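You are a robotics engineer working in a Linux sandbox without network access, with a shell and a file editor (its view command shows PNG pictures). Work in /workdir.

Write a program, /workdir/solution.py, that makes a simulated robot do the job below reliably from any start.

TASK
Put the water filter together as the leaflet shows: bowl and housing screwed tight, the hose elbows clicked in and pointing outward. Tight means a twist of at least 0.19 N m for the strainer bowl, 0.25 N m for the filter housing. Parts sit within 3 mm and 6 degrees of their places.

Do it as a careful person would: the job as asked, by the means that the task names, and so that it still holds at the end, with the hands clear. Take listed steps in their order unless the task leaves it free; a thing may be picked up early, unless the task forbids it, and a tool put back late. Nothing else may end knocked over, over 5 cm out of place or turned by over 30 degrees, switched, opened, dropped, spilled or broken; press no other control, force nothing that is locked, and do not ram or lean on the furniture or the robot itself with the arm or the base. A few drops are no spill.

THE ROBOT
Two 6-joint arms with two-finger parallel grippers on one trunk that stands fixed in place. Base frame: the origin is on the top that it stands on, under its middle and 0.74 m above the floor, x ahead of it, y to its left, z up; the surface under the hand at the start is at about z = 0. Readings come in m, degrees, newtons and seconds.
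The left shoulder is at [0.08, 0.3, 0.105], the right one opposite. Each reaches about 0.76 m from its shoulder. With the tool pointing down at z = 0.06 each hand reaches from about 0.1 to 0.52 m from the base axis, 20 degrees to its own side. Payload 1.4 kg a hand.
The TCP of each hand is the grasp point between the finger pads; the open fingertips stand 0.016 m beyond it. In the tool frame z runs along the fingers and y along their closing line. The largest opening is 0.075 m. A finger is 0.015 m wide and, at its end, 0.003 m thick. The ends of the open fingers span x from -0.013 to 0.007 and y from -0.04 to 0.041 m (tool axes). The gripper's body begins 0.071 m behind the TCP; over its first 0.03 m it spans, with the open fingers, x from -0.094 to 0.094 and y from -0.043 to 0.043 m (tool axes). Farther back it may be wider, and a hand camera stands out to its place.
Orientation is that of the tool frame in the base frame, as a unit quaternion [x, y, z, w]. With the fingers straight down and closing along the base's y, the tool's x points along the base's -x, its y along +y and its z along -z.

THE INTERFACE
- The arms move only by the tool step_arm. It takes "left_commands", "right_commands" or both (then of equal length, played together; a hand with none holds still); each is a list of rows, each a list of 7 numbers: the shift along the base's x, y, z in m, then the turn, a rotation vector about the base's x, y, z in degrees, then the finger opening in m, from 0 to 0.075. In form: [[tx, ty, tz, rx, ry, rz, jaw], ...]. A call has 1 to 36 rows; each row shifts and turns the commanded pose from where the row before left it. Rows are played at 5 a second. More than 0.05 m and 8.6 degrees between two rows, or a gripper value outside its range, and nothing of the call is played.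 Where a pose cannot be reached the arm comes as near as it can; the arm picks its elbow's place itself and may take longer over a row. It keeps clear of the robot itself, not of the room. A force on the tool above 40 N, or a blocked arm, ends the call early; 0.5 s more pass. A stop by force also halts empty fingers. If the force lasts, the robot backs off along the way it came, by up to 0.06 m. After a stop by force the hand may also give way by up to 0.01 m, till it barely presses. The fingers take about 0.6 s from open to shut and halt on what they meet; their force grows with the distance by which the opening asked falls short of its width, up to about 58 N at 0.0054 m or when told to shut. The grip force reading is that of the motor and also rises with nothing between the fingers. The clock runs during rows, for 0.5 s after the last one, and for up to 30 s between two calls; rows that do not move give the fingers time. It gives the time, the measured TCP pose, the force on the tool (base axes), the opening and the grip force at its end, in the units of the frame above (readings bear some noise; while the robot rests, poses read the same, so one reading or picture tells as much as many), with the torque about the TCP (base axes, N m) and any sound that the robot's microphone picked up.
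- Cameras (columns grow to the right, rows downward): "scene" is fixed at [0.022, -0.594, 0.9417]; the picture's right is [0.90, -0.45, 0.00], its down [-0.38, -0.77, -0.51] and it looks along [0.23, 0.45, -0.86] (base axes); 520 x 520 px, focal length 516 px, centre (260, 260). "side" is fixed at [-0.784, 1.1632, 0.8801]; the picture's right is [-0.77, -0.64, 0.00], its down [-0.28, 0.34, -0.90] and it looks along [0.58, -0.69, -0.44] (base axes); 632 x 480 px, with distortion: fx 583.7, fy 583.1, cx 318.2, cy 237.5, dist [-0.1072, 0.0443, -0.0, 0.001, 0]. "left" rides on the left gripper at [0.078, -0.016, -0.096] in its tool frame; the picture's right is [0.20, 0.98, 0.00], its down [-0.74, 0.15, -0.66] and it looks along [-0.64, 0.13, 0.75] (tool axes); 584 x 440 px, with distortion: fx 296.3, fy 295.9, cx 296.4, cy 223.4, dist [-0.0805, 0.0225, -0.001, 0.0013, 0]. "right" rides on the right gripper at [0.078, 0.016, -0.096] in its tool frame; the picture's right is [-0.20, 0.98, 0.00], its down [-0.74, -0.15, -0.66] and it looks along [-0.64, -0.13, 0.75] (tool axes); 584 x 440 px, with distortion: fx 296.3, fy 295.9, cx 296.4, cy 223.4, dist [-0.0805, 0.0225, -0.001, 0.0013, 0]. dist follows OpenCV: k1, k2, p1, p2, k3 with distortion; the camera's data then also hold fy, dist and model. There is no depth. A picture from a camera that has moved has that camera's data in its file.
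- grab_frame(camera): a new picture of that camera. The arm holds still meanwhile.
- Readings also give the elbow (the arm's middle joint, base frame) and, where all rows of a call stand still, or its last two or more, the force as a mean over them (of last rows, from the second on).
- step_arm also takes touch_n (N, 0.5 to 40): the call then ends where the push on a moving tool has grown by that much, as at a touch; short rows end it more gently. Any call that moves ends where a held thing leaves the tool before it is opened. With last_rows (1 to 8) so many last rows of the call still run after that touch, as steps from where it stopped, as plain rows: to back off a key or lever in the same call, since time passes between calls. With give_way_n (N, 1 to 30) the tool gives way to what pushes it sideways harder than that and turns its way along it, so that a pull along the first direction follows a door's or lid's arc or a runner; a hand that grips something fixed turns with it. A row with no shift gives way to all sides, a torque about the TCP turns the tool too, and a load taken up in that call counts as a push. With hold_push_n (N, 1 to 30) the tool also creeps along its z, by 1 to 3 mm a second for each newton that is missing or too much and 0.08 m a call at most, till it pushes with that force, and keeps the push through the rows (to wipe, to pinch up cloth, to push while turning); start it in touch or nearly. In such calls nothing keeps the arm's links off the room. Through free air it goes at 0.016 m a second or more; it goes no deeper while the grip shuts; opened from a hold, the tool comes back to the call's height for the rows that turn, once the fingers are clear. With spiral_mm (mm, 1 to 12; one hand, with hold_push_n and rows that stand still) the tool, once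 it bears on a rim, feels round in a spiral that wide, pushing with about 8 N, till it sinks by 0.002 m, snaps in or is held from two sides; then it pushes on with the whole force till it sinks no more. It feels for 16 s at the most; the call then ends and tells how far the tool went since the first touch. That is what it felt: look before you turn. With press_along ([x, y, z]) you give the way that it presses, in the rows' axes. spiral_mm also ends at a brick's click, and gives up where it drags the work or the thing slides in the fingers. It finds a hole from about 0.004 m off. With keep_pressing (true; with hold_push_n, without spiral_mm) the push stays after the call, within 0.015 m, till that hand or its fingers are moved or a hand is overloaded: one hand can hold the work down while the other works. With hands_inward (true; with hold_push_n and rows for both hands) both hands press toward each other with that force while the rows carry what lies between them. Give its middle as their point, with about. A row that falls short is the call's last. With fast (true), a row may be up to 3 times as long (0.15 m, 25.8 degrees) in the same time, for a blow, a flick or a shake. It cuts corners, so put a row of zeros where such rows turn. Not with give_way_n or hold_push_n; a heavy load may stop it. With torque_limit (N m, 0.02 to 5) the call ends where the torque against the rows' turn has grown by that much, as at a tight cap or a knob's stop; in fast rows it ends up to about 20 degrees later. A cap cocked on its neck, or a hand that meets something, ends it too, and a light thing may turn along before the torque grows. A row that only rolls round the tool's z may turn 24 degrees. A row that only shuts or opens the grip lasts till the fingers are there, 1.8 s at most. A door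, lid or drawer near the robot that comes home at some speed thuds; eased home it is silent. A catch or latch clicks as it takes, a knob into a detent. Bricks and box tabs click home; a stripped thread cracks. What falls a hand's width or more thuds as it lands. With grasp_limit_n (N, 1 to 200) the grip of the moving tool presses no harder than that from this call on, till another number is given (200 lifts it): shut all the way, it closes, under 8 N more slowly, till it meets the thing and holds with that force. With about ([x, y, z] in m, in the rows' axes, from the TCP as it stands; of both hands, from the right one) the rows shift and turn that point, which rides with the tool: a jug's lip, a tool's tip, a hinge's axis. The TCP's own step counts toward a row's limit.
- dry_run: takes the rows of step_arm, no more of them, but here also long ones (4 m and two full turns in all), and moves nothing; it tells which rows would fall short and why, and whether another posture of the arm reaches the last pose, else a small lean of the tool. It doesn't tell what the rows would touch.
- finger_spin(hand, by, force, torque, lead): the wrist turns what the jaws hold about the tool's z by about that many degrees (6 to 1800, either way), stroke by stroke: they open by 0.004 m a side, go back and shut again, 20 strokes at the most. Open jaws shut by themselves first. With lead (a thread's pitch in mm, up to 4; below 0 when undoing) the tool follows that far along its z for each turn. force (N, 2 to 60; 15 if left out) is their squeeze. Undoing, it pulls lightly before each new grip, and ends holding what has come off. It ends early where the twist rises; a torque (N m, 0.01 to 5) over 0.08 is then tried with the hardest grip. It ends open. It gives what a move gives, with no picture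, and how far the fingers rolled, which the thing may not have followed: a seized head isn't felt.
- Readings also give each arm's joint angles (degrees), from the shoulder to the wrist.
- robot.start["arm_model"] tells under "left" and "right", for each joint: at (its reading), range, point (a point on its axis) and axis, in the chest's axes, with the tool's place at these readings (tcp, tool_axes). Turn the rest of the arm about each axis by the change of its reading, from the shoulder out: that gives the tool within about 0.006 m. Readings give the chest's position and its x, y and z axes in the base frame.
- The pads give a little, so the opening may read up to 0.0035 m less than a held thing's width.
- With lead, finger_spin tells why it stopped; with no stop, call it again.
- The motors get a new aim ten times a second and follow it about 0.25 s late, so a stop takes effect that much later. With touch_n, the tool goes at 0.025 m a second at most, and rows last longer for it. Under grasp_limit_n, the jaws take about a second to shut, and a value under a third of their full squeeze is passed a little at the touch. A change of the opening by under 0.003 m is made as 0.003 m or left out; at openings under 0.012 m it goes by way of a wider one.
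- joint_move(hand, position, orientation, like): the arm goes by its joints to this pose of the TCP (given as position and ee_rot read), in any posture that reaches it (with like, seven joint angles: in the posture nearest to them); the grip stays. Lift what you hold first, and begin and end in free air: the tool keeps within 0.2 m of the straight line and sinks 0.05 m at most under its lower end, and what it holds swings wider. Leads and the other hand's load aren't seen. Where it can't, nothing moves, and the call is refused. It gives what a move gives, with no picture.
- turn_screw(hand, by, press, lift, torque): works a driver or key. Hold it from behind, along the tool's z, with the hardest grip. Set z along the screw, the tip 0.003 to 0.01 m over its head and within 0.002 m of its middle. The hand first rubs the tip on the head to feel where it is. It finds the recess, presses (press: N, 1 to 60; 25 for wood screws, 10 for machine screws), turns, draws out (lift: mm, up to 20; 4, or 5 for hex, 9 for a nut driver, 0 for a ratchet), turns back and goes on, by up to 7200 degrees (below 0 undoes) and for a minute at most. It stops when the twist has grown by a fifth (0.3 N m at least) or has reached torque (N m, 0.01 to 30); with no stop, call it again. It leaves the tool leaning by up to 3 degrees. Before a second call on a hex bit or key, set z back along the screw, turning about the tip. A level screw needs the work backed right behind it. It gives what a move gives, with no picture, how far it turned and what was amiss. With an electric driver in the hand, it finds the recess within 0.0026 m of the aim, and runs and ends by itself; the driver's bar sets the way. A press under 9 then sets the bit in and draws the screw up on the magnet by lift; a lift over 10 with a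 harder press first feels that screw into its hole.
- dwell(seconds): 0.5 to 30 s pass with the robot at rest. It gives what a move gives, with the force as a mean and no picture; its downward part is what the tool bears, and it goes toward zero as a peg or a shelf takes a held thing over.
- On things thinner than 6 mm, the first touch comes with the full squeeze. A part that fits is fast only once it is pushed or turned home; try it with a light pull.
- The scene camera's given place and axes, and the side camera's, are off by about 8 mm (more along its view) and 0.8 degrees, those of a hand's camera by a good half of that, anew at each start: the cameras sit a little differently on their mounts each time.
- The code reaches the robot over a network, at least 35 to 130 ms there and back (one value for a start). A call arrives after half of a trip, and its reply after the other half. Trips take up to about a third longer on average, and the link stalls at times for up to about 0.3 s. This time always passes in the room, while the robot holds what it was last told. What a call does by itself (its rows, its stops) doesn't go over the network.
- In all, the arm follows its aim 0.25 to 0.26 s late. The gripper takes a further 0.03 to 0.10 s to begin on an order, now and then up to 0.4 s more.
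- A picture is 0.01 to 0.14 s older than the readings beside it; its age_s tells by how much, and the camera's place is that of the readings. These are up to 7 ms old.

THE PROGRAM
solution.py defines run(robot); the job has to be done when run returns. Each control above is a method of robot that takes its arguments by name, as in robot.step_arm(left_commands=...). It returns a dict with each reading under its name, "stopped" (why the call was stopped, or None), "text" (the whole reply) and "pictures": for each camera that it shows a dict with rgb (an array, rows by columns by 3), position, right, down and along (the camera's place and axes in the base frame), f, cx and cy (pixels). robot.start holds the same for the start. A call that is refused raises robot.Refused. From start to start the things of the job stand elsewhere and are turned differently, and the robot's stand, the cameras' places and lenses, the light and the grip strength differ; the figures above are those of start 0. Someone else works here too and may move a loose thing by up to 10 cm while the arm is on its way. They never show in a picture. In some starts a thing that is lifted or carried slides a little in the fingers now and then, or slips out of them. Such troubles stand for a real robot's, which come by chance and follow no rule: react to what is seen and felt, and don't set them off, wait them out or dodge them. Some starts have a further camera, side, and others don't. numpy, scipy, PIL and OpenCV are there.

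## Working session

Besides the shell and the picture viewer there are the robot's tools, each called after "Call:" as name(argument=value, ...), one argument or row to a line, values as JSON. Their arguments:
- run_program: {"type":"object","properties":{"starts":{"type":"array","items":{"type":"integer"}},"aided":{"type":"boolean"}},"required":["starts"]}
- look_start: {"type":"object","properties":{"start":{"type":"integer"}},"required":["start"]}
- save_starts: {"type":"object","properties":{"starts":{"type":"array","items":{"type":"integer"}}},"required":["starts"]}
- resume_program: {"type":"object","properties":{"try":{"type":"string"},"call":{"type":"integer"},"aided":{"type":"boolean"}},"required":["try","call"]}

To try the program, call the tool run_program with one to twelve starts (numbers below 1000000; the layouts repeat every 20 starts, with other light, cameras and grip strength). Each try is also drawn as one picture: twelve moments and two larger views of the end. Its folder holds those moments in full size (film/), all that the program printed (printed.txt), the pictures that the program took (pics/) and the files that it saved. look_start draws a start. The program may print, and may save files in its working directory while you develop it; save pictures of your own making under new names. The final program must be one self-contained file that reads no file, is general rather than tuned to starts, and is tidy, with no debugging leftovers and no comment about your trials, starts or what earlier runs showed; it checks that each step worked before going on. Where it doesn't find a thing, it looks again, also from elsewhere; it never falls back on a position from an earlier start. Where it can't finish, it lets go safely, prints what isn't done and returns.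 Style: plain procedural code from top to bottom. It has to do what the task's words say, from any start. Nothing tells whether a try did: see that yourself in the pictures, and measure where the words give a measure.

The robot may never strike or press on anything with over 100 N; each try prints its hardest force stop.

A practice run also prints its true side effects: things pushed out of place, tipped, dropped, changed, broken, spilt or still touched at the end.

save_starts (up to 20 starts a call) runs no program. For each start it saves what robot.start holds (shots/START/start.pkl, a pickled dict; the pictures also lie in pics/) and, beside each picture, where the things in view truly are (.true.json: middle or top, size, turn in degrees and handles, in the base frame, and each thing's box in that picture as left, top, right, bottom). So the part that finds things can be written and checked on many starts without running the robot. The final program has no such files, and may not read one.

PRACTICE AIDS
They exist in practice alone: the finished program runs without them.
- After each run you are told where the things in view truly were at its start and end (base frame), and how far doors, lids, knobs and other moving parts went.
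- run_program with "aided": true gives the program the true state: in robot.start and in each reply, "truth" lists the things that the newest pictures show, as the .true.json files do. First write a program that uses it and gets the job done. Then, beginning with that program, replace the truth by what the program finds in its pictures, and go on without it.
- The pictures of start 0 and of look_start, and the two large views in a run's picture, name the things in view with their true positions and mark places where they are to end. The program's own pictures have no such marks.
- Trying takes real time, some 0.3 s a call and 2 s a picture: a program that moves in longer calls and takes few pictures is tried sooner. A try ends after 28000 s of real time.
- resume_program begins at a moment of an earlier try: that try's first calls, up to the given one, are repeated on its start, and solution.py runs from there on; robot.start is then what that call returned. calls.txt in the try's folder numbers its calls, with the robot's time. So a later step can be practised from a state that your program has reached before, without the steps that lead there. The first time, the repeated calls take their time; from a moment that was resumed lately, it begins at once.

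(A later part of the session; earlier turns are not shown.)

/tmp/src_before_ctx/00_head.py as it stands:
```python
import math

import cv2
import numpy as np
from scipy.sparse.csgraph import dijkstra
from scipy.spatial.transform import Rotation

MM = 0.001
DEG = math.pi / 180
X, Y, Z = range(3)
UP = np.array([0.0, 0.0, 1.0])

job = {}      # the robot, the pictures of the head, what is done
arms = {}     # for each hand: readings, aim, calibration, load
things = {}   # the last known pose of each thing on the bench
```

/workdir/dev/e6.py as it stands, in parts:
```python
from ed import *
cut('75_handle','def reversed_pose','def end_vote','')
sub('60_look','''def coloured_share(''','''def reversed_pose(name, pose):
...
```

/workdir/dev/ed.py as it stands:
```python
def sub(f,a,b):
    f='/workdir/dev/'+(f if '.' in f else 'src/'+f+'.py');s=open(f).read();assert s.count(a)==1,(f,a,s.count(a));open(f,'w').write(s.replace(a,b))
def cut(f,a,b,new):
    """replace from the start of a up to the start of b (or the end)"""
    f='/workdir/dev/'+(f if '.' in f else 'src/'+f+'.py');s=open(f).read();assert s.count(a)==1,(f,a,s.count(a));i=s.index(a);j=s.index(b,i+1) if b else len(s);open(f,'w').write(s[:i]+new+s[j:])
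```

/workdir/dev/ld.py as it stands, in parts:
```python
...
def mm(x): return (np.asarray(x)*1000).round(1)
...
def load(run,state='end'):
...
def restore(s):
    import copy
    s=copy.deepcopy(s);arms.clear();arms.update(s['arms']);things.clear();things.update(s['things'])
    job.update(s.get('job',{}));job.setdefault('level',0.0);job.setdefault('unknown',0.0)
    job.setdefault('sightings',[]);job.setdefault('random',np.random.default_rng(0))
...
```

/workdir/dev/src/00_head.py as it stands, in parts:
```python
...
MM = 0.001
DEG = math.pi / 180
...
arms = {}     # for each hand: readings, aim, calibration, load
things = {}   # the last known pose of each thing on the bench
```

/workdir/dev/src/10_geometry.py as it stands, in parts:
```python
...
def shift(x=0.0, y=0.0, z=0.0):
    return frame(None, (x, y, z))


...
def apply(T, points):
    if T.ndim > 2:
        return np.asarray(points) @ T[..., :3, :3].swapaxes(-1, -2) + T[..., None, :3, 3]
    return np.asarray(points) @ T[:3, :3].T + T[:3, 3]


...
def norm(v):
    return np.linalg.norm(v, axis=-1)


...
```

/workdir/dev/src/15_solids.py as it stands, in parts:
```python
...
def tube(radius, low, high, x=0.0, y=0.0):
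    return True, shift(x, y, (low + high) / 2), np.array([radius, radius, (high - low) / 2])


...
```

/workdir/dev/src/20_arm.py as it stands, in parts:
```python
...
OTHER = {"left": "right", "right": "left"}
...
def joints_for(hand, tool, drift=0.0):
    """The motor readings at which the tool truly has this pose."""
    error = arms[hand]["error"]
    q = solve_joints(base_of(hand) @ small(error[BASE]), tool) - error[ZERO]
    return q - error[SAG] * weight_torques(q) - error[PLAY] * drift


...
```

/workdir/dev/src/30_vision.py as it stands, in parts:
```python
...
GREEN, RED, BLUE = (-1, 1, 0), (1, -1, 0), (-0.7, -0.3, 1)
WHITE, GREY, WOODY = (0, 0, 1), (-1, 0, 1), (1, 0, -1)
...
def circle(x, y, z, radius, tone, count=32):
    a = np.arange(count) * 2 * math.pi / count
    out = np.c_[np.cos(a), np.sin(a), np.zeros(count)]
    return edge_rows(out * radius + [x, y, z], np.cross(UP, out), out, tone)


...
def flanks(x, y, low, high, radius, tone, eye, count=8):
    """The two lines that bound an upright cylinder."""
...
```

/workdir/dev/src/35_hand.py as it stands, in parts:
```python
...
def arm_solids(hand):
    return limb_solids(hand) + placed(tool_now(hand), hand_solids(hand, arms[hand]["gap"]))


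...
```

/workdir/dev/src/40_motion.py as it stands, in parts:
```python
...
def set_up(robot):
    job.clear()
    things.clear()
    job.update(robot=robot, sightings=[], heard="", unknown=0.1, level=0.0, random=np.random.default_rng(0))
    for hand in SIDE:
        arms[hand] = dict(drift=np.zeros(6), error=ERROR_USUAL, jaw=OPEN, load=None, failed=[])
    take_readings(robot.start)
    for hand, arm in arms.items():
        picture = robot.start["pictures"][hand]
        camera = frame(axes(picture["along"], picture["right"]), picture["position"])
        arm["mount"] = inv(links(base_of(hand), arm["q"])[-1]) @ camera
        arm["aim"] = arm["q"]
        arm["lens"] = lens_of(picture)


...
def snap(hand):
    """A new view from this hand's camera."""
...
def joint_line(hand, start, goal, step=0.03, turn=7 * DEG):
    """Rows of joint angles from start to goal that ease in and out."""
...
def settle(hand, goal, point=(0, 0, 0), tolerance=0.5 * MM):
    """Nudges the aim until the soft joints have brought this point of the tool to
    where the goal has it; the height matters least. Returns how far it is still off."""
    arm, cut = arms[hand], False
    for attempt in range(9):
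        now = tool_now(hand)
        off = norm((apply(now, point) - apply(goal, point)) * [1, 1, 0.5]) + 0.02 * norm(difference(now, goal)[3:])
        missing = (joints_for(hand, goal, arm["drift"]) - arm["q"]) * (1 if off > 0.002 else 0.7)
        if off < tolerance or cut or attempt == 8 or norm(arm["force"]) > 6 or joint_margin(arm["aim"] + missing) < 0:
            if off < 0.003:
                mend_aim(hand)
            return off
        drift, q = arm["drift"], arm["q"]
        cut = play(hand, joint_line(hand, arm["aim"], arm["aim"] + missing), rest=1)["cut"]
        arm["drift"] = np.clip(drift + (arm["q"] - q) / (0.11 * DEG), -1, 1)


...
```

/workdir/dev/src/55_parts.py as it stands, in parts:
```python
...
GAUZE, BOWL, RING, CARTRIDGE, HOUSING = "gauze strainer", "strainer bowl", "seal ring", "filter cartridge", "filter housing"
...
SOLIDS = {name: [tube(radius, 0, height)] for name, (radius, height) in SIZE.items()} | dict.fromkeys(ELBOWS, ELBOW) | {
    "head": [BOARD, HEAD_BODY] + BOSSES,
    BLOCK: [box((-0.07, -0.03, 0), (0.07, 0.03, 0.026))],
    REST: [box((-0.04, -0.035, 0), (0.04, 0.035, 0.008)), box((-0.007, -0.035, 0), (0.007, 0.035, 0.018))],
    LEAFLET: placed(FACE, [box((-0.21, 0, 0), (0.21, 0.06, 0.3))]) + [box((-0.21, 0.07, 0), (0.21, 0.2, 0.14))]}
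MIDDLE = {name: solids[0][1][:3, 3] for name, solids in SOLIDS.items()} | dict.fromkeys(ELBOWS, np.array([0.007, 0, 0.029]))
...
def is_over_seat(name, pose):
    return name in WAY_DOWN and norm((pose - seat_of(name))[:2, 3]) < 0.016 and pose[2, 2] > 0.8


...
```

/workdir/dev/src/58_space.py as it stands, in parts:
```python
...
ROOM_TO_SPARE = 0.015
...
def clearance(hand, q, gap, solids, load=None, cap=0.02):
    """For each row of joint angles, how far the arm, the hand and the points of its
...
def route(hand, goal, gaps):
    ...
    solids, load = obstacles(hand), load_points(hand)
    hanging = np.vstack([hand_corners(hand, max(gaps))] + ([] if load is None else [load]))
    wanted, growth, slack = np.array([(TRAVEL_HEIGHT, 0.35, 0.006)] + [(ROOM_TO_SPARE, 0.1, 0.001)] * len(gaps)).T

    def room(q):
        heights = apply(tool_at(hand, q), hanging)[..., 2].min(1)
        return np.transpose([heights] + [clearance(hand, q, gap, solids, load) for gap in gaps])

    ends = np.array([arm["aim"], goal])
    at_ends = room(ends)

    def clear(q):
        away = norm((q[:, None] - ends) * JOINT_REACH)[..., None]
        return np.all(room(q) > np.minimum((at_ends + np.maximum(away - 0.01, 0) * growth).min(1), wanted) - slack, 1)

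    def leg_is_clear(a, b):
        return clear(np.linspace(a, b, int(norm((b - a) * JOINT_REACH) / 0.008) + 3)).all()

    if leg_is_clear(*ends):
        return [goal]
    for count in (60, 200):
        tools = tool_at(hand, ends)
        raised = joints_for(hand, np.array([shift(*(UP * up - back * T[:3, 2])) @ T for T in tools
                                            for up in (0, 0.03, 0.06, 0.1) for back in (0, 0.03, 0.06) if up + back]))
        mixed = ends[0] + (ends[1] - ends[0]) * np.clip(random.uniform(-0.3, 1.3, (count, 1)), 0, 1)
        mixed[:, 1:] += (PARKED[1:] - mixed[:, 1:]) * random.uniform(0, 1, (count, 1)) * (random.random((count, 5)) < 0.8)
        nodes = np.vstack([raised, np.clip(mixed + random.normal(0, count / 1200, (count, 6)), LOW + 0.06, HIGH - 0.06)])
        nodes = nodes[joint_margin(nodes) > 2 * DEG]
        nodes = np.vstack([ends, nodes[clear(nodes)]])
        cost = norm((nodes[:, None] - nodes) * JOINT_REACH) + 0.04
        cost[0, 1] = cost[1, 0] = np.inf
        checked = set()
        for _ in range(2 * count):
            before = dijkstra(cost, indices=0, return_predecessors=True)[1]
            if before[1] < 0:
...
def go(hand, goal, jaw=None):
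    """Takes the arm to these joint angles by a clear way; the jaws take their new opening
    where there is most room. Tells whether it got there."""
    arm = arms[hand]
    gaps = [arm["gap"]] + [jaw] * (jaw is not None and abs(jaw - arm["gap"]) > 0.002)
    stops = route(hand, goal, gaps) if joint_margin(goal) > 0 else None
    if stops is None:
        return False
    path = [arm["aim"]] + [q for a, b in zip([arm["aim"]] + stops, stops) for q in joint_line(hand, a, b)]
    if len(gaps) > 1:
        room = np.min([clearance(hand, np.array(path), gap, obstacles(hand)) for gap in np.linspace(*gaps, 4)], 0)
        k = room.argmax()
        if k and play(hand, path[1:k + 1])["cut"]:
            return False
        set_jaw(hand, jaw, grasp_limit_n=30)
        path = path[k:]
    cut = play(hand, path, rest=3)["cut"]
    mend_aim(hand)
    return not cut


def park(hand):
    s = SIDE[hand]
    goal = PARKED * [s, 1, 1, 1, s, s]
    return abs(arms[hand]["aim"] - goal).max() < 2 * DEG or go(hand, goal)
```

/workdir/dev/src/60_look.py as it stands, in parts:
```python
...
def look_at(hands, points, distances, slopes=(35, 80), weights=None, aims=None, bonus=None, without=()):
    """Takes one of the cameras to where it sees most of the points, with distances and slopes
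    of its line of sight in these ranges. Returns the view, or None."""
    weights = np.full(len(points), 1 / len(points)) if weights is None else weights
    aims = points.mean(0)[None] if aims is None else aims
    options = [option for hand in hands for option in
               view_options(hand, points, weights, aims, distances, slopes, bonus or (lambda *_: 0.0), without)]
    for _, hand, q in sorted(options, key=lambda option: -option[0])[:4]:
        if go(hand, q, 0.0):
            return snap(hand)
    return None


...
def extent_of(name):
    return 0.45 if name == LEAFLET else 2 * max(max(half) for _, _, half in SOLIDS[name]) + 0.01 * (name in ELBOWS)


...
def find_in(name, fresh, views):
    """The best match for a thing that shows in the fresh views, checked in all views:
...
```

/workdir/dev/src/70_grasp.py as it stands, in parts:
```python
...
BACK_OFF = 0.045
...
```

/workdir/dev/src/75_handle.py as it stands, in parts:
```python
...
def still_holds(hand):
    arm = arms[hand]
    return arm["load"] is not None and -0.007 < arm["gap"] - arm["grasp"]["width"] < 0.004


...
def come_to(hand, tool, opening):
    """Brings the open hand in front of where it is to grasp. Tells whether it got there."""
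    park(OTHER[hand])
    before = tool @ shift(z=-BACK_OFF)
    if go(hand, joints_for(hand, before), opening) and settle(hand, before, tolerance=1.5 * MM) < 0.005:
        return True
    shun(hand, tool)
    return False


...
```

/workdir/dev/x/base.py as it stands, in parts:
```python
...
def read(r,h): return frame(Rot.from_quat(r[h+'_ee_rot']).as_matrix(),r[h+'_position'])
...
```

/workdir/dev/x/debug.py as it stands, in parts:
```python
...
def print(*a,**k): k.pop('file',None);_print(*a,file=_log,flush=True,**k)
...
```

```bash
cd /workdir/dev; cp -r src /tmp/src_046 2>/dev/null; cp -r src src_046; python3 - <<'E'
from ed import *
sub('58_space','''    ends = np.array([arm["aim"], goal])
    at_ends = room(ends)
''','''    ends = np.array([arm["aim"], goal])
    at_ends = room(ends)
    if clearance(hand, ends[1:], gaps[-1], arm_solids(OTHER[hand]), load)[0] < ROOM_TO_SPARE / 2:
        return None
''')
sub('58_space','''nodes = np.vstack([raised, np.clip(mixed''','''nodes = np.vstack([raised, *arm["trail"], np.clip(mixed''')
sub('58_space','''    path = [arm["aim"]] + [q for a, b in zip([arm["aim"]] + stops, stops) for q in joint_line(hand, a, b)]
''','''    stops = [arm["aim"]] + stops
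    arm["trail"] = (arm["trail"] + stops[:-1])[-8:]
    path = stops[:1] + [q for a, b in zip(stops, stops[1:]) for q in joint_line(hand, a, b)]
''')
sub('58_space','''    return abs(arms[hand]["aim"] - goal).max() < 2 * DEG or go(hand, goal)
''','''    return abs(arms[hand]["aim"] - goal).max() < 2 * DEG or go(hand, goal)


def make_way(hand):
    """Parks the other arm, if need be after this one. Tells whether it is out of the way."""
    return park(OTHER[hand]) or park(hand) and park(OTHER[hand])
''')
sub('40_motion','load=None, failed=[])','load=None, failed=[], trail=[])')
sub('75_handle','''    park(OTHER[hand])
    before = tool @ shift(z=-BACK_OFF)
    if go(hand, joints_for(hand, before), opening) and''','''    before = tool @ shift(z=-BACK_OFF)
    if make_way(hand) and go(hand, joints_for(hand, before), opening) and''')
sub('75_handle','''    park(OTHER[hand])
    return still_holds(hand) and off < 3 * MM''','''    return park(OTHER[hand]) and still_holds(hand) and off < 3 * MM''')
sub('75_handle','''and -0.007 < arm["gap"] - arm["grasp"]["width"] < 0.004''','''and max(arm["grasp"]["width"] - 0.007, 0.0015) < arm["gap"] < arm["grasp"]["width"] + 0.004''')
sub('60_look','''        if go(hand, q, 0.0):
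            return snap(hand)''','''        if (arms[OTHER[hand]]["load"] or make_way(hand)) and go(hand, q, 0.0):
            return snap(hand)''')
sub('40_motion','if off < tolerance or cut','if off < tolerance * max(1, attempt / 3) or cut')
E
cat src/70_grasp.py; cat src/65_survey.py
```

```text
# ---------------------------------------------------------------- choosing a grasp

BACK_OFF = 0.045
TOUCHING = 0.004
SPARE = 0.016
LEANS = (0, 12, 24, 34, 42, 50, 58, 68, 79, 90, 101, 112, 125, 138,
         -12, -24, -36, -48, -58, -68, -79, -90, -101, -112, -125, -138)
GRIP_FORCE = {GAUZE: 9, BOWL: 35, RING: 8, CARTRIDGE: 15, HOUSING: 45} | dict.fromkeys(ELBOWS, 25)


def grasp_at(line, lean, pad, width, merit):
    """A grasp that closes along the y axis of line, a frame on the part whose origin comes between
    that point (x, z) of the pads. The tool leans from the part's axis by lean degrees."""
    pose = line @ turned(Y, (lean + 180) * DEG) @ shift(-pad[0], 0, -pad[1])
    return dict(pose=pose, width=width, opening=width + SPARE, merit=merit - abs(lean) / 300, tipped=shift())


def lengthwise_grasp(side, lean, depth, skew, merit):
    """A grasp from an elbow's back to the tip of its spout."""
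    line = shift(z=0.0364) @ turned(Z, side * (90 + skew) * DEG) @ shift(y=-side * 0.0138)
    return grasp_at(line, lean, (0.001, depth), 0.048, merit)


def upright_grasps():
    """Grasps from above for an elbow that stands."""
    return ([grasp_at(shift(z=0.036) @ turned(Z, spin), lean, (0, 0.004), 0.0202, 1)
             for spin in (0, math.pi) for lean in (0, -10, 10, -20, 20, 30, 40)]
            + [lengthwise_grasp(side, lean, 0.006, 0, 0.65) for side in (-1, 1) for lean in (0, -12, 12, 24, 36)])


def spout_grasps():
    """Grasps that serve only to turn a standing elbow."""
    return [grasp_at(shift(0.03, 0, 0.0364) @ turned(X, roll * DEG) @ turned(Z, spin), lean, (0, 0.009), 0.011, 0.6)
            for roll in (0, -23, 23) for spin in (0, math.pi) for lean in (0, -20, 20, 40)]


def toppling_grasps():
    """Grasps by the stem for an elbow that stands on its head. It is put down tipped, and sinks on its side."""
    return [dict(grasp_at(shift(z=0.01) @ turned(Z, spin * DEG) @ turned(Y, math.pi), lean, (0.001, 0.008), 0.012, 0.6),
                 tipped=SPOUT @ turned(Z, tip * DEG) @ inv(SPOUT)) for spin in (-90, 90) for lean in (0, -20, 20) for tip in (-50, 50)]


def elbow_grasps():
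    """For one that lies, there are grasps that serve to plug it in, and others, across its body,
    stem, spout or bend and from end to end, that serve only to lay it down in a better way."""
    lengthwise = [lengthwise_grasp(side, lean, depth, 7.5 * np.sign(lean), 1.1 - 20 * depth)
                  for side in (-1, 1) for lean in LEANS for depth in (0.008, 0.0105)]
    lines = [((0, 0, 0.0225), -UP, 0.0202, 0.8), ((0, 0, 0.01), -UP, 0.012, 0.5), ((0.028, 0, 0.0364), (1, 0, 0), 0.011, 0.6),
             ((0, 0, 0.0235), (1, 0, 0), 0.047, 0.7), ((0, 0, 0.0235), (-1, 0, 0), 0.047, 0.7),
             ((0.0035, 0, 0.0365), (1, 0, 1), 0.029, 0.5), ((0.0035, 0, 0.0365), (-1, 0, -1), 0.029, 0.5)]
    others = [grasp_at(frame(axes((0, side, 0), back), place) @ turned(X, roll * DEG), lean, (0.001, 0.011), width, merit - abs(roll) / 200)
              for place, back, width, merit in lines for side in (-1, 1) for lean in (0, -15, 15, -30, 30, 45, 58)
              for roll in (0, -20, 20)[:3 if width < 0.03 else 1]]
    return upright_grasps() + toppling_grasps() + lengthwise + others


def round_grasps(name):
    """Grasps near the upper end, and for a long part that lies, some from the side farther down."""
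    radius, height = SIZE[name]
    if name == RING:
        return [grasp_at(shift(0, side * 0.026, 0.002), lean, (0.0007 + lean / 12000, depth), 0.005, merit)
                for side in (-1, 1) for lean in (0, 15, 30, -15, -30) for depth, merit in ((0.014, 1), (0.0154, 0.6))]
    depths = {GAUZE: (0.013,), BOWL: (0.018, 0.036), CARTRIDGE: (0.02, 0.032, 0.055), HOUSING: (0.02, 0.032, 0.05, 0.075)}[name]
    return [grasp_at(shift(z=height - below), lean, (-0.001, 0.004), 2 * radius, 1 - 3 * below - 0.15 * (below > 0.035))
            for below in depths for lean in LEANS if below < 0.035 or abs(lean) > 45]


def grasps_of(name):
    return elbow_grasps() if name in ELBOWS else round_grasps(name)


def turns_of(name, pose, any_way=False):
    """The poses that are as good as this one for a grasp."""
    if name in ELBOWS and not any_way:
        return pose[None]
    if abs(pose[2, 2]) < 0.9:
        return frame(axes(pose[:3, 2], UP), pose[:3, 3]) @ turned(Z, np.radians([0, 180, -12, 12, 168, 192, -24, 24, 156, 204]))
    return pose @ turned(Z, np.radians(np.arange(0, 360, 12)))


def lowest_of(name, pose):
    return apply(pose, skin(SOLIDS[name], 0.003))[:, 2].min()


def ease_of(hand, name, grasp, poses, rise):
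    """For any array of poses of a part, how easily (0 to 1) the hand comes in to hold it
    by this grasp and lifts it, or does the reverse."""
    tools = poses.reshape(-1, 4, 4) @ grasp["pose"]
    stations = [tools, tools @ shift(z=-BACK_OFF / 2), tools @ shift(z=-BACK_OFF), shift(z=rise / 2) @ tools, shift(z=rise) @ tools]
    q = joints_for(hand, np.array(stations))
    ease = np.minimum((joint_margin(q).min(0) - 2 * DEG) / (10 * DEG), 1)
    ease *= (abs(tools[:, 2, 1]) < 0.42) & (apply(tools, hand_corners(hand, grasp["opening"]))[..., 2].min(1) > job["level"] + 0.5 * MM)
    keep = np.flatnonzero(ease > 0)
    if len(keep):
        room = clearance(hand, q[:, keep].reshape(-1, 6), grasp["opening"], obstacles(hand, (name,), parked=True))
        ease[keep] = np.minimum(ease[keep], ((room.reshape(len(q), -1).min(0) - TOUCHING) / 0.008).clip(0) ** 0.5)
    q = np.nan_to_num(q[0])
    ease *= 1 - 0.05 * norm(q[:, 3:] - [-0.6, 0, 0]) - 0.6 * abs(tools[:, 2, 1])
    for failed in arms[hand]["failed"]:
        ease *= 1 - 0.9 * np.exp(-(norm((q - failed) * JOINT_REACH) / 0.07) ** 2)
    return ease.clip(0).reshape(poses.shape[:-2])


def shun(hand, tool):
    """Makes later plans for this part avoid a posture in which something didn't work."""
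    arms[hand]["failed"].append(np.nan_to_num(joints_for(hand, tool)))


def holds_at(name, poses, rise, choices):
    """Those of the choices (hand, grasp) that work at one of these poses of a part:
    (merit, hand, grasp, that pose), best first. An elbow's first pose is its best."""
    found = []
    for hand, grasp in choices:
        ease = grasp["merit"] * ease_of(hand, name, grasp, poses, rise) ** 0.5
        if name in ELBOWS:
            ease *= 0.93 + 0.07 * poses[:, :3, 0] @ poses[0, :3, 0]
        if ease.max() > 0:
            found.append((ease.max(), hand, grasp, poses[ease.argmax()]))
    return sorted(found, key=lambda hold: -hold[0])


def free_spots(name, count=24):
    """Places on the bench with room to put a part down, those near it first."""
    spots = np.vstack([middle_of(name), CELLS[IN_FRONT & (abs(CELLS[:, 1]) < 0.47)]]) * [1, 1, 0]
    room = nearness(frame(None, spots), np.array([[0, 0, 0.005], [0, 0, 0.03]]), solids_of((name,)) + fixed_solids(), 0.2)
    spots = spots[room > extent_of(name) / 2 + 0.025]
    chosen = []
    for spot in spots[np.argsort(norm(spots - middle_of(name)) + norm(spots - things["head"][:3, 3]))]:
        if all(norm(spot - other) > 0.055 for other in chosen):
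            chosen.append(spot)
    return np.array(chosen[:2 * count]).reshape(-1, 3)


def resting_poses(name):
    """For each way in which a part can be put down: that way, and its poses at the free
    spots, with those that look alike in one row."""
    spots = free_spots(name)
    for rest, _ in ways_to_rest(name):
        upright = rest[2, 2] > 0.9
        if len(spots) and not (upright and name in ELBOWS or rest[2, 2] < -0.9 or lowest_of(name, rest) > 0.005):
            poses = frame(None, spots)[:, None] @ turned(Z, np.radians(np.arange(0, 1 if upright else 360, 30)))
            yield rest, poses.reshape(-1, 1, 4, 4) @ turns_of(name, rest)[slice(0, None, 2) if upright else slice(2)]


def first_holds(name):
    """The holds by which a part can be taken from where it lies; in a tight place the jaws open less."""
    job["level"] = min(lowest_of(name, things[name]), 0.002)
    grasps = grasps_of(name)
    grasps += [dict(grasp, opening=grasp["width"] + SPARE / 2, merit=0.6 * grasp["merit"]) for grasp in grasps]
    return holds_at(name, turns_of(name, things[name]), lift_for(name), product(arms, grasps))


def last_holds(name, choices):
    """The holds by which a part can be lowered to its place."""
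    lowest = WAY_DOWN[name][2] + 0.007 * (name == RING)
    return holds_at(name, turns_of(name, at_height(seat_of(name), lowest), any_way=True), entry_height(name) - lowest, choices)


def relay_plan(name, first):
    """A way to put the part down elsewhere or turned, so that a hand can then take it to its place."""
    best, last = dict(merit=0), last_holds(name, product(arms, grasps_of(name)))
    for rest, poses in resting_poses(name) if first and last else ():
        merits = [np.array([np.minimum(merit, grasp["merit"] * ease_of(hand, name, grasp, poses @ grasp["tipped"], 0.04) ** 0.5)
                            for merit, hand, grasp, _ in holds]) for holds in (first[:8], last)]
        both = merits[0] * merits[1].max((0, 2))[:, None] * (1 + 0.3 * (rest[2, 2] > 0.9) - 0.3 * norm(poses[..., :3, 3] - middle_of(name)))
        k, n, m = np.unravel_index(both.argmax(), both.shape)
        if both.max() > best["merit"]:
            _, hand, grasp, here = first[k]
            best = dict(merit=both.max(), hand=hand, grasp=grasp, here=here, there=poses[n, m] @ grasp["tipped"], relay=True)
    return best


def plan_for(name):
    """How to take a part toward its place: the hand, the grasp, and the part's poses here
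    and there. Where no good grasp serves at both ends, there is a place to put it down first."""
    first = first_holds(name)
    plan = max([dict(merit=min(merit, later), hand=hand, grasp=grasp, here=here, there=there, relay=False)
                for merit, hand, grasp, here in first for later, _, _, there in last_holds(name, [(hand, grasp)])],
               key=lambda plan: plan["merit"], default=dict(merit=0))
    if plan["merit"] < 0.35:
        relay = relay_plan(name, first)
        plan = relay if relay["merit"] > 1.5 * plan["merit"] else plan
    require(plan["merit"], f"no hand can bring the {name} from where it lies to its place")
    return plan


def way_out(name):
    """A plan to move an elbow from where the bowl and the housing are going to hem it in; None if they aren't."""
    first, plan = first_holds(name), dict(merit=0)
    things["fitted"] = things["head"]
    if first and max([0] + [hold[0] for hold in first_holds(name)]) < min(0.3, 0.8 * first[0][0]):
        plan = relay_plan(name, first)
    del things["fitted"]
    return plan if plan["merit"] else None


# ---------------------------------------------------------------- getting to know the bench

SIGHTINGS_PER_ARM = 11
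SURE = {BOWL: 0.62, LEAFLET: 0.5, REST: 0.55, BLOCK: 0.6}   # the share of a thing's edges that have to fit
BEYOND_DOUBT = 0.81


class Unfinished(Exception):
    """A step that can't be done."""


def require(condition, trouble):
    if not condition:
        raise Unfinished(trouble)


def is_sure(name, share):
    return share > SURE.get(name, 0.76)


def weights_about(place, radius):
    return np.exp(-norm((CELLS - place)[:, :2] / radius) ** 2) + 1e-3


def note_head(view, sure=True):
    """Improves the calibration if the view shows the head."""
    seen = sight_head(view, screens_in(view, ("head",)), sure)
    if seen is not None:
        calibrate()
    return seen


def find_head(views):
    for _ in range(3):
        unseen = weights_about([0.3, 0, 0], 0.25)
        for _ in range(8):
            view = look_further(unseen)
            if view is not None:
                views.append(view)
                if note_head(view, sure=False) is not None:
                    return
    raise Unfinished("the filter head was not found")


def learn_arm(hand, views):
    """Looks at the head from many postures, so that the calibration can tell the arm's errors."""
    def postures():
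        return np.array([s["q"] for s in job["sightings"] if s["hand"] == hand]).reshape(-1, 6)

    def unlike(hand, q, eyes):
        return 0.8 * norm((q[:, None] - np.vstack([postures(), tried])) * [1.2, 1, 1, 1, 1, 0.6]).min(1)

    tried = [arms[hand]["aim"]]
    for _ in range(2 * SIGHTINGS_PER_ARM):
        points = apply(things["head"], [[x, y, HEAD_TOP] for x in np.linspace(-0.14, 0.14, 8) for y in (-0.03, 0.03)])
        view = look_at([hand], points, (0.18, 0.3), (38, 89), bonus=unlike if len(postures()) else None, without=("head",))
        if view is not None:
            views.append(view)
            tried.append(view["q"])
            note_head(view, sure=len(postures()) > 5)
        if len(postures()) >= SIGHTINGS_PER_ARM:
            break
    require(len(postures()) > SIGHTINGS_PER_ARM / 2, f"the {hand} camera gets no good view of the filter head")
    park(hand)


def cover(unseen, views, count):
    """Adds views until the cells that have weight have been seen. Returns the new ones."""
    fresh = []
    while len(fresh) < count and (unseen > 0).sum() > 0.02 * len(CELLS):
        view = look_further(unseen)
        if view is None or view["gain"] < 4:
            break
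        fresh.append(view)
    views += fresh
    return fresh


def survey():
    """Calibrates both arms and finds all things on the bench. What is missed may have been moved, so old views are dropped."""
    views = []
    for hand in arms:
        park(hand)
    find_head(views)
    for hand in sorted(arms, key=lambda hand: hand != views[-1]["hand"]):
        learn_arm(hand, views)
    wanted = [LEAFLET, HOUSING, RING, REST, BLOCK, *ELBOWS, CARTRIDGE, GAUZE, BOWL]
    for attempt in range(4):
        cover(1.0 * (IN_FRONT | (attempt > 0)), views, 14)
        for name in list(wanted):
            share, pose, count = find_in(name, views, views)
            if is_sure(name, share + 0.03 * attempt) and (count > 1 or attempt > 1):
                things[name] = pose
                wanted.remove(name)
        if not wanted:
            break
        del views[:-12]
    for hand in arms:
        park(hand)
    job["unknown"] = 0.0 if LEAFLET in things else job["unknown"]
```

```bash
cd /workdir/dev; cat ld.py build.py; ls dbg* ; grep -h "close_on seal ring\|seal ring.*gap" /workdir/runs/047*/printed.txt | head -20
```

```text
import sys,glob,pickle,os,json
sys.path.insert(0,'/workdir/dev')
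import build
exec(build.lib())
np.set_printoptions(precision=4,suppress=True,linewidth=170)
def mm(x): return (np.asarray(x)*1000).round(1)
def dg(x): return np.degrees(x).round(1)
def load(run,state='end'):
    run=glob.glob(f'/workdir/runs/{run}*')[0] if not run.startswith('/') else run
    D=pickle.load(open(run+'/dbg.pkl','rb'))
    fs=sorted([f for f in glob.glob(run+'/pics/*.png') if not os.path.basename(f).startswith('000_')],key=lambda f:int(os.path.basename(f).split('_')[0]))
    V=D['views'];fs=fs[len(fs)-len(V):];assert len(fs)==len(V),(len(fs),len(V))
    restore(D['end'])
    for i,(f,v) in enumerate(zip(fs,V)):
        v['file']=f;v['n']=i;v['rgb']=cv2.imread(f)[:,:,::-1].copy()
        b=np.ones(v['rgb'].shape[:2],bool);b[4:-4,4:-4]=False;v['border']=b;v.setdefault('robot',fixed_solids())
        v['mask']=hand_mask(v)
    return D,V
def restore(s):
    import copy
    s=copy.deepcopy(s);arms.clear();arms.update(s['arms']);things.clear();things.update(s['things'])
    job.update(s.get('job',{}));job.setdefault('level',0.0);job.setdefault('unknown',0.0)
    job.setdefault('sightings',[]);job.setdefault('random',np.random.default_rng(0))
def sheet(ims,cols,out='/tmp/a.png',scale=1.0):
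    ims=[cv2.resize(i,None,fx=scale,fy=scale,interpolation=cv2.INTER_AREA if scale<1 else cv2.INTER_CUBIC) if scale!=1 else i for i in ims]
    h=max(i.shape[0] for i in ims);w=max(i.shape[1] for i in ims);cols=min(cols,len(ims))
    W=np.zeros((h*((len(ims)+cols-1)//cols),w*cols,3),np.uint8)
    for j,i in enumerate(ims): W[(j//cols)*h:(j//cols)*h+i.shape[0],(j%cols)*w:(j%cols)*w+i.shape[1]]=i
    cv2.imwrite(out,W[...,::-1])
def draw_fit(view,seen,outline,zoom=2,screens=(),size=None,masked=True,rot=True):
    rows=outline(inv(seen)[:3,3]);P=apply(seen,rows[:,:3]);uv=pixels(view,P)
    keep=(P[:,2]>0.03)&~lookup(view['mask'] if masked else view['border'],uv,True)&~hidden(P,np.zeros(3),screens,MM)
    off,_,_,good,_=match_edges(view,seen,outline,2,screens);uv=uv[keep]
    im=cv2.resize(view['rgb'],None,fx=zoom,fy=zoom,interpolation=cv2.INTER_CUBIC)
    for p,o,g in zip(uv,off,good):
        cv2.circle(im,tuple(np.rint((p+.5)*zoom-.5).astype(int)),1,(0,255,255) if g and abs(o)<0.9 else (255,0,255) if g else (255,255,0),-1)
    if size and len(uv):
        c=(uv.max(0)+uv.min(0))/2*zoom;w,h=size;im=cv2.getRectSubPix(im,(w,h),tuple(map(float,np.rint(c)+.5)))
    elif size: im=cv2.resize(im,size,interpolation=cv2.INTER_AREA)
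    return im[::-1,::-1] if rot else im
def draw_pts(im,view,P,col=(255,0,255),zoom=1,cam=None):
    Yc=apply(inv(camera_of(view) if cam is None else cam),P);uv=pixels(view,Yc)[(Yc[:,2]>0.02)&(norm(Yc[:,:2])<1.45*Yc[:,2])]
    for p in uv: cv2.circle(im,tuple(np.rint((p+.5)*zoom-.5).astype(int)),0 if zoom==1 else 1,col,-1)
import glob,sys,pickle,base64,zlib
def lib(upto='89'): return ''.join(open(f).read() for f in sorted(glob.glob('/workdir/dev/src/*.py')) if f.split('/')[-1][:2]<=upto)
if __name__=='__main__':
    if len(sys.argv)>1:
        s=lib()+open('/workdir/dev/x/debug.py').read()+open('/workdir/dev/x/spies.py').read()+open('/workdir/dev/x/'+sys.argv[1]+'.py').read()
        if len(sys.argv)>2:
            run=glob.glob(f'/workdir/runs/{sys.argv[2]}*')[0];m=[m for m in pickle.load(open(run+'/dbg.pkl','rb'))['marks'] if m[0]==sys.argv[3]][-1]
            s+='\nRESUME='+repr(base64.b85encode(zlib.compress(pickle.dumps(m))))+'\n';print('resume',run.split('/')[-1],'call',m[1])
    else: s=lib('99').rstrip()+'\n'
    compile(s,'solution.py','exec');open('/workdir/solution.py','w').write(s)ls: cannot access 'dbg*': No such file or directory
```

```bash
cd /workdir/dev; cat x/spies.py | head -80; grep -h -i "ring" /workdir/runs/047*/printed.txt | grep -i "gap\|close" | head -30
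```

```text
spy_on('find_in',lambda r,n,name,*a:f'{name} {r[0]:.2f}/{r[2]}' if not is_sure(name,r[0]-0.08) else '')
spy_on('settle',lambda r,n,*a,**k:f'{r*1000:.1f}mm {n} calls' if r>0.002 else '')
spy_on('plan_for',lambda r,n,name,*a:name+' '+tell(r))
spy_on('pick',lambda r,n,*a:'' if r else 'FAILED')
spy_on('go',lambda r,n,*a:'' if r else f'FAILED after {n}')
spy_on('find_open_end',lambda r,n,name,views:str([(v['n'],round(float(end_vote(name,v)),1)) for v in views]))
spy_on('close_on',lambda r,n,hand,*a:f"{r} gap {mm(arms[hand]['gap'])} force {DBG['calls'][-1][2][hand+'_grasp_force']}")
def held(r,n,hand,views):
    a=arms[hand];d=difference(inv(a['grasp']['pose']),a['in hand']);return f"{r} views {[v['n'] for v in views]} vs nominal {mm(d[:3])} {dg(d[3:])}"
spy_on('measure_load',held)
def inhead(T): return apply(inv(things['head']),T[:3,3])
spy_on('find_on_head',lambda r,n,name,*a:f'{name} '+('None' if r is None else f'{mm(r[:3])} {dg(r[3:])}'))
spy_on('move_out',lambda r,n,name:f'{name} {n} calls' if n else '')
spy_on('plan_strokes',lambda r,n,name:f"{r[0]} {len(r[2])} lean {dg(angle(r[1]['pose'][:3,2],-UP))}")
spy_on('plan_twist',lambda r,n,name,off:f"{r[0]} {dg(r[2][0])}..{dg(r[2][-1])} w{r[1]['width']*1000:.0f} lean {dg(angle(r[1]['pose'][:3,2],-UP))*np.sign(r[1]['pose'][2,0])}")
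spy_on('push',lambda r,n,*a:f'{has_clicked()} {n}')
spy_on('touch_top',lambda r,n,name,*a:f'{r} at {mm(apply(inv(seat_of(name))@tool_now(r),[0.001,0,0.016]))}')
spy_on('sink',lambda r,n,hand,*a,**k:str(list(k))+str(mm(apply(inv(seat_of(arms[hand]['load'])),load_now(hand)[:3,3]))))
spy_on('line_up',lambda r,n,*a:'' if r else 'FAILED')
spy_on('bring_down',lambda r,n,hand,there:f"{r} at {mm(apply(inv(seat_of(arms[hand]['load'])),(tool_now(hand)@arms[hand]['in hand'])[:3,3]))}")
spy_on('search_for',lambda r,n,name:f'{name} {mm(middle_of(name))}')
spy_on('set_aside',lambda r,n,*a:'done')
_stroke=stroke
def stroke(*a,**k):
    r=_stroke(*a,**k);print(' ',r if r is None else f'{r[0]*360:.0f}:{r[1]:.2f}',end='');return r
def clock(): return ([0]+[c[2]['time'] for c in DBG['calls'] if 'time' in c[2]])[-1]
```

```bash
cd /workdir/dev; grep -h -o "close_on.*gap [0-9.]* force [0-9.]*" /workdir/runs/0[34]*/printed.txt | awk '{g=$(NF-2); if (g<6) print}' | sort -k4 -n | uniq -c | head -70
```

```text
(no output)
```

```bash
cd /workdir/dev; ls /workdir/runs | tail -14; grep -h -o "close_on[^|]\{0,60\}" /workdir/runs/047*/printed.txt | head -12; head -c 2500 /workdir/runs/047_start58/printed.txt
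```

```text
046_start106
046_start113
046_start117
046_start119
047_start117
047_start43
047_start45
047_start47
047_start49
047_start51
047_start52
047_start58
048_start117
049_start117
```

```bash
cd /workdir/dev; ls -la /workdir/runs/047_start58 /workdir/runs/048_start117 /workdir/runs/049_start117; cat log.sh odd.sh; cat x/debug.py
```

```text
/workdir/runs/047_start58:
total 5932
drwxr-xr-x  4 agent agent    4096 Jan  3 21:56 .
drwxr-xr-x 97 agent agent    4096 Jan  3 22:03 ..
-rw-r--r--  1 agent agent   23767 Jan  1  1970 calls.txt
-rw-r--r--  1 agent agent 4607074 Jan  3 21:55 dbg.pkl
drwxr-xr-x  2 agent agent    4096 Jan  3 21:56 film
-rw-r--r--  1 agent agent 1286068 Jan  1  1970 film.png
-rw-r--r--  1 agent agent    7305 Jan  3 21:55 log.txt
drwxr-xr-x  2 agent agent   16384 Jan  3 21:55 pics
-rw-r--r--  1 agent agent       0 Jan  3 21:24 printed.txt
-rw-r--r--  1 agent agent  118431 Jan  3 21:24 solution.py

/workdir/runs/048_start117:
total 1260
drwxr-xr-x  3 agent agent    4096 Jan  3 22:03 .
drwxr-xr-x 97 agent agent    4096 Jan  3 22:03 ..
-rw-r--r--  1 agent agent    5582 Jan  1  1970 calls.txt
drwxr-xr-x  2 agent agent    4096 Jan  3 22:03 film
-rw-r--r--  1 agent agent 1259136 Jan  1  1970 film.png
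-rw-r--r--  1 agent agent     671 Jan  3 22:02 printed.txt
-rw-r--r--  1 agent agent     122 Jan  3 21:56 solution.py

/workdir/runs/049_start117:
total 1016
drwxr-xr-x  3 agent agent    4096 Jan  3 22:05 .
drwxr-xr-x 97 agent agent    4096 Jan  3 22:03 ..
-rw-r--r--  1 agent agent    7226 Jan  1  1970 calls.txt
drwxr-xr-x  2 agent agent    4096 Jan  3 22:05 film
-rw-r--r--  1 agent agent 1007964 Jan  1  1970 film.png
-rw-r--r--  1 agent agent     676 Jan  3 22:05 printed.txt
-rw-r--r--  1 agent agent     122 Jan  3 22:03 solution.py
#!/bin/bash
# compact view of a run's log
grep -v '^    \|^  File\|find_in .* 0.00/0\|^Traceback' /workdir/runs/$1*/log.txt | sed 's/stop: stopped in row \([0-9]*\) (\([a-z]\)[a-z]* hand): the force on the tool changed.*/touch r\1]/; s/measure_load/ml/; s/ vs nominal//; s/ views//; s/strainer//g; s/filter //; s/  */ /g' | cut -c1-${2:-260}
#!/bin/bash
# what was unusual in runs
for d in /workdir/runs/$1*; do r=$(basename $d); echo "--- $r $(grep -c 'mark .* done' $d/log.txt) done, $(grep '^  t ' $d/log.txt | tail -1)"; ./log.sh $r 2000 | grep -o 'FAILED.*\|[a-z_]* FAILED.*\|[a-z_]* False.*\|find_on_head [a-z ]* None\|search_for.*\|set_aside.*\|move_out.*\|Unfinished.*\|Refused.*\|[A-Za-z]*Error.*\|out of reach.*\|the held thing.*\| None \|found [0-9] .*\|found 10.*\|find_in.*\|sink ..spiral.*\|touch_top.*\|push False.*\|force on the tool.*' | sed 's/out of reach, approached as far as the arm can: row [0-9, ]*//' | cut -c1-70 | tr '\n' '|' | cut -c1-${2:-700}; echo; done
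import pickle,time,copy,traceback,sys,base64,zlib
np.set_printoptions(precision=4,suppress=True,linewidth=170)
DBG={'views':[],'calls':[],'truth':{},'marks':[],'base':0}
_log=open('log.txt','w');_print=print
def print(*a,**k): k.pop('file',None);_print(*a,file=_log,flush=True,**k)
def _state(): return copy.deepcopy(dict(arms={h:{k:v for k,v in a.items() if k not in('lens',)} for h,a in arms.items()},things=things,job={k:v for k,v in job.items() if k not in('robot','sightings')}))
def _truth(r):
    t=r.get('truth')
    if t: DBG['truth']=t
_snap=snap
def snap(hand):
    v=_snap(hand)
    d={k:x for k,x in v.items() if k not in('rgb','mask','border')};d['state']=_state();d['truth']=DBG['truth'];d['call']=len(DBG['calls'])
    v['n']=len(DBG['views']);DBG['views'].append(d);return v
class Spy:
    def __init__(s,robot): s._r=robot;s.start=robot.start;s.Refused=robot.Refused;_truth(robot.start)
    def __getattr__(s,name):
        def f(**kw):
            r=getattr(s._r,name)(**kw);_truth(r)
            DBG['calls'].append((name,kw,{k:v for k,v in r.items() if k not in('pictures','truth')}))
            extra=[l for l in r['text'].split('\n') if 'out of reach' in l or 'sound' in l.lower()]
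            if name!='dry_run' and (r['stopped'] and 'torque' not in r['stopped'] or extra): print('   [',DBG['base']+len(DBG['calls']),'stop:',str(r['stopped'])[:90],str(extra)[:200] if extra else '',']')
            return r
        return f
def mark(label):
    DBG['marks'].append((label,DBG['base']+len(DBG['calls']),_state(),{h:{k:v for k,v in a['lens'].items() if k!='border'} for h,a in arms.items()}));print('== mark',label,'call',DBG['marks'][-1][1],'view',len(DBG['views']))
def begin(robot):
    if 'RESUME' not in globals(): set_up(Spy(robot));return None
    label,n,s,lens=pickle.loads(zlib.decompress(base64.b85decode(RESUME)))
    DBG['base']=n;arms.update(s['arms']);[a.setdefault('failed',[]) for a in arms.values()];things.update(s['things']);job['heard']='';job.update(s['job'],robot=Spy(robot),sightings=[])
    b=np.ones((440,584),bool);b[4:-4,4:-4]=False
    for h in arms: arms[h]['lens']=dict(lens[h],border=b)
    return label
def dump():
    DBG['end']=_state();DBG['sightings']=job.get('sightings')
    pickle.dump(DBG,open('dbg.pkl','wb'))
def mm(x): return (np.asarray(x)*1000).round(1)
def dg(x): return np.degrees(x).round(1)
def tell(p):
    g=p['grasp'];return f"{p['hand']} merit {p['merit']:.2f} lean {np.degrees(angle(g['pose'][:3,2],-UP))*np.sign(g['pose'][2,0]):.0f} w{g['width']*1000:.0f}"+(f" RELAY to {p['there'][:3,3].round(2)} z{p['there'][:3,2].round(1)}" if p['relay'] else '')
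def spy_on(name,show):
    f=globals()[name]
    def g(*a,**k):
        n=len(DBG['calls']);r=f(*a,**k);s=show(r,len(DBG['calls'])-n,*a,**k)
        if s: print(' ',name,s)
        return r
    globals()[name]=g
def guarded(body):
    def run(robot):
        try: body(robot)
        except Exception as e: traceback.print_exc(file=_log);_print('EXC',repr(e),[m[0] for m in DBG['marks']][-1:])
        finally: dump()
    return run
```

```bash
cd /workdir/dev; cmp /workdir/solution.py final_046.py && echo same; grep -h -o "close_on.*gap [0-9.]* force [0-9.]*" /workdir/runs/0[34]*/log.txt | awk '{g=$(NF-2); if (g<6) print $2,$4}' | sort -k2 -n | uniq -c
```

```text
same
      1 True 0.0
      1 True 3.4
      1 True 4.8
      1 True 4.9
      2 True 5.0
      2 True 5.1
      4 True 5.2
     13 True 5.3
      4 True 5.4
      6 True 5.5
      2 True 5.6
```

```bash
cd /workdir/dev; nproc; cat > t70.py <<'E'
from ld import *
import ld,time
base=ld.outline_of
T=(-1,0,0.5)
opts={'now':None,
'discT':lambda eye:np.vstack([circle(0,0,0.055,0.0205,GREY,48),flanks(0,0,0.005,0.052,0.0195,T,eye,12)]),
'disconly':lambda eye:circle(0,0,0.055,0.0205,GREY,64)}
for r in sorted(glob.glob('/workdir/runs/047*'))[int(sys.argv[1])::2]:
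    D,V=load(r)
    m=[m for m in D['marks'] if m[0]=='survey']
    views=[v for v in V if v['call']<=m[0][1]]
    for n,o in opts.items():
        ld.outline_of=(lambda name,pose,o=o: o if o and name==BOWL and pose[2,2]>0.8 and not is_over_seat(name,pose) else base(name,pose))
        name=BOWL;out=r.split('/')[-1]+' '+n
        restore(m[0][2]);P=things.pop(name)
        t=find_in(name,views,views)
        out+=f' true z{P[2,2]:.0f} found {t[0]:.2f} z{t[1][2,2]:.0f} d{norm(apply(t[1],MIDDLE[name])-apply(P,MIDDLE[name]))*1000:.0f}'
        SOLIDS['x']=[tube(extent_of(name)*0.7,0,0.06)];things['x']=shift(*apply(P,MIDDLE[name])[:2])
        best=(0,None,0)
        for vs in (views,views[-4:],views[-8:-4]):
            f=find_in(name,vs,vs)
            if f[0]>best[0]: best=f
        out+=f' false {best[0]:.2f}'+(f'[{mm(best[1][:3,3]).round()} {best[1][2,2]:.0f} n{best[2]}]' if best[0] else '')
        print(out,flush=True)
E
(timeout 550 python3 t70.py 0 > /tmp/o0 2>&1 &) ; timeout 550 python3 t70.py 1 > /tmp/o1 2>&1; sleep 15; cat /tmp/o0 /tmp/o1
```

```text
2
047_start117 now true z-0 found 0.81 z-0 d0 false 0.35[[614. 601.  24.] -0 n1]
047_start117 discT true z-0 found 0.81 z-0 d0 false 0.35[[614. 601.  24.] -0 n1]
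047_start117 disconly true z-0 found 0.81 z-0 d0 false 0.35[[614. 601.  24.] -0 n1]
047_start45 now true z0 found 0.67 z0 d3 false 0.47[[520. 674.   0.] 1 n2]
047_start45 discT true z0 found 0.66 z0 d0 false 0.09[[417. -22.  58.] -1 n2]
047_start45 disconly true z0 found 0.66 z0 d0 false 0.25[[439. 148.  -0.] 1 n2]
047_start49 now true z0 found 0.74 z-0 d3 false 0.36[[417.  55.  24.] 0 n3]
047_start49 discT true z0 found 0.74 z-0 d3 false 0.37[[410.  62.  -0.] 1 n3]
047_start49 disconly true z0 found 0.74 z-0 d3 false 0.34[[406.  64.  -0.] 1 n3]
047_start52 now true z-0 found 0.75 z-0 d0 false 0.47[[452.  14.  24.] 0 n2]
047_start52 discT true z-0 found 0.75 z-0 d0 false 0.47[[452.  14.  24.] 0 n2]
047_start52 disconly true z-0 found 0.75 z-0 d0 false 0.47[[452.  14.  24.] 0 n2]
047_start43 now true z0 found 0.61 z-0 d0 false 0.47[[  89. -679.   24.] -0 n1]
047_start43 discT true z0 found 0.61 z-0 d0 false 0.47[[  89. -679.   24.] -0 n1]
047_start43 disconly true z0 found 0.61 z-0 d0 false 0.47[[  89. -679.   24.] -0 n1]
047_start47 now true z0 found 0.74 z-0 d2 false 0.34[[317. 222.  24.] -0 n2]
047_start47 discT true z0 found 0.74 z-0 d2 false 0.34[[317. 222.  24.] -0 n2]
047_start47 disconly true z0 found 0.74 z-0 d2 false 0.35[[494.  12.  -0.] 1 n3]
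047_start51 now true z-0 found 0.64 z-0 d1 false 0.32[[ 441. -129.   -0.] 1 n3]
047_start51 discT true z-0 found 0.64 z-0 d1 false 0.31[[ 439. -147.   -0.] 1 n2]
047_start51 disconly true z-0 found 0.64 z-0 d1 false 0.20[[126. 365.  -0.] 1 n1]
047_start58 now true z0 found 0.74 z0 d0 false 0.30[[527. 133.  24.] 0 n2]
047_start58 discT true z0 found 0.74 z0 d0 false 0.30[[527. 133.  24.] 0 n2]
047_start58 disconly true z0 found 0.74 z0 d0 false 0.15[[629. 392.   0.] 1 n1]
```

```bash
cd /workdir/dev; grep -n "GREY" src/30_vision.py; sed -n 1,20p src/00_head.py; python3 - <<'E'
s=open('t68.py').read()
s=s.replace("opts={'now'","opts0={'now'").replace("for n,o in opts.items():","""opts={}
for nm,t in (('T',T),('GREY',GREY),('BLUE',BLUE),('GREEN',GREEN)):
    opts[nm]=lambda eye,t=t:np.vstack([circle(0,0,0.055,0.0205,GREY,48),flanks(0,0,0.005,0.052,0.0195,t,eye,8)])
opts['disconly']=opts0['disconly']
for n,o in opts.items():""")
open('t71.py','w').write(s)
E
python3 t71.py
```

```text
7:WHITE, GREY, WOODY = (0, 0, 1), (-1, 0, 1), (1, 0, -1)
import math
from itertools import product

import cv2
import numpy as np
from scipy.sparse.csgraph import dijkstra
from scipy.spatial.transform import Rotation

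MM = 0.001
DEG = math.pi / 180
X, Y, Z = range(3)
UP = np.array([0.0, 0.0, 1.0])

job = {}      # the robot, the pictures of the head, what is done
arms = {}     # for each hand: readings, aim, calibration, load
things = {}   # the last known pose of each thing on the bench


T [0.84, 0.86, 0.81, 0.74, 0.87] [0.91, 0.75, 0.75] [249.8 254.1] [1.1 0.7]
GREY [0.73, 0.76, 0.8, 0.7, 0.79] [0.94, 0.83, 0.91] [249.6 254.7] [0.9 0.2]
BLUE [0.77, 0.77, 0.77, 0.7, 0.78] [0.92, 0.75, 0.88] [249.5 254.8] [1.  0.3]
GREEN [0.67, 0.7, 0.71, 0.67, 0.66] [0.8, 0.48, 0.81] [249.5 254.9] [1.  0.3]
disconly [0.91, 0.92, 0.95, 0.88, 0.88] [0.94, 0.69, 1.0] [249.4 255. ] [1.  0.3]
```

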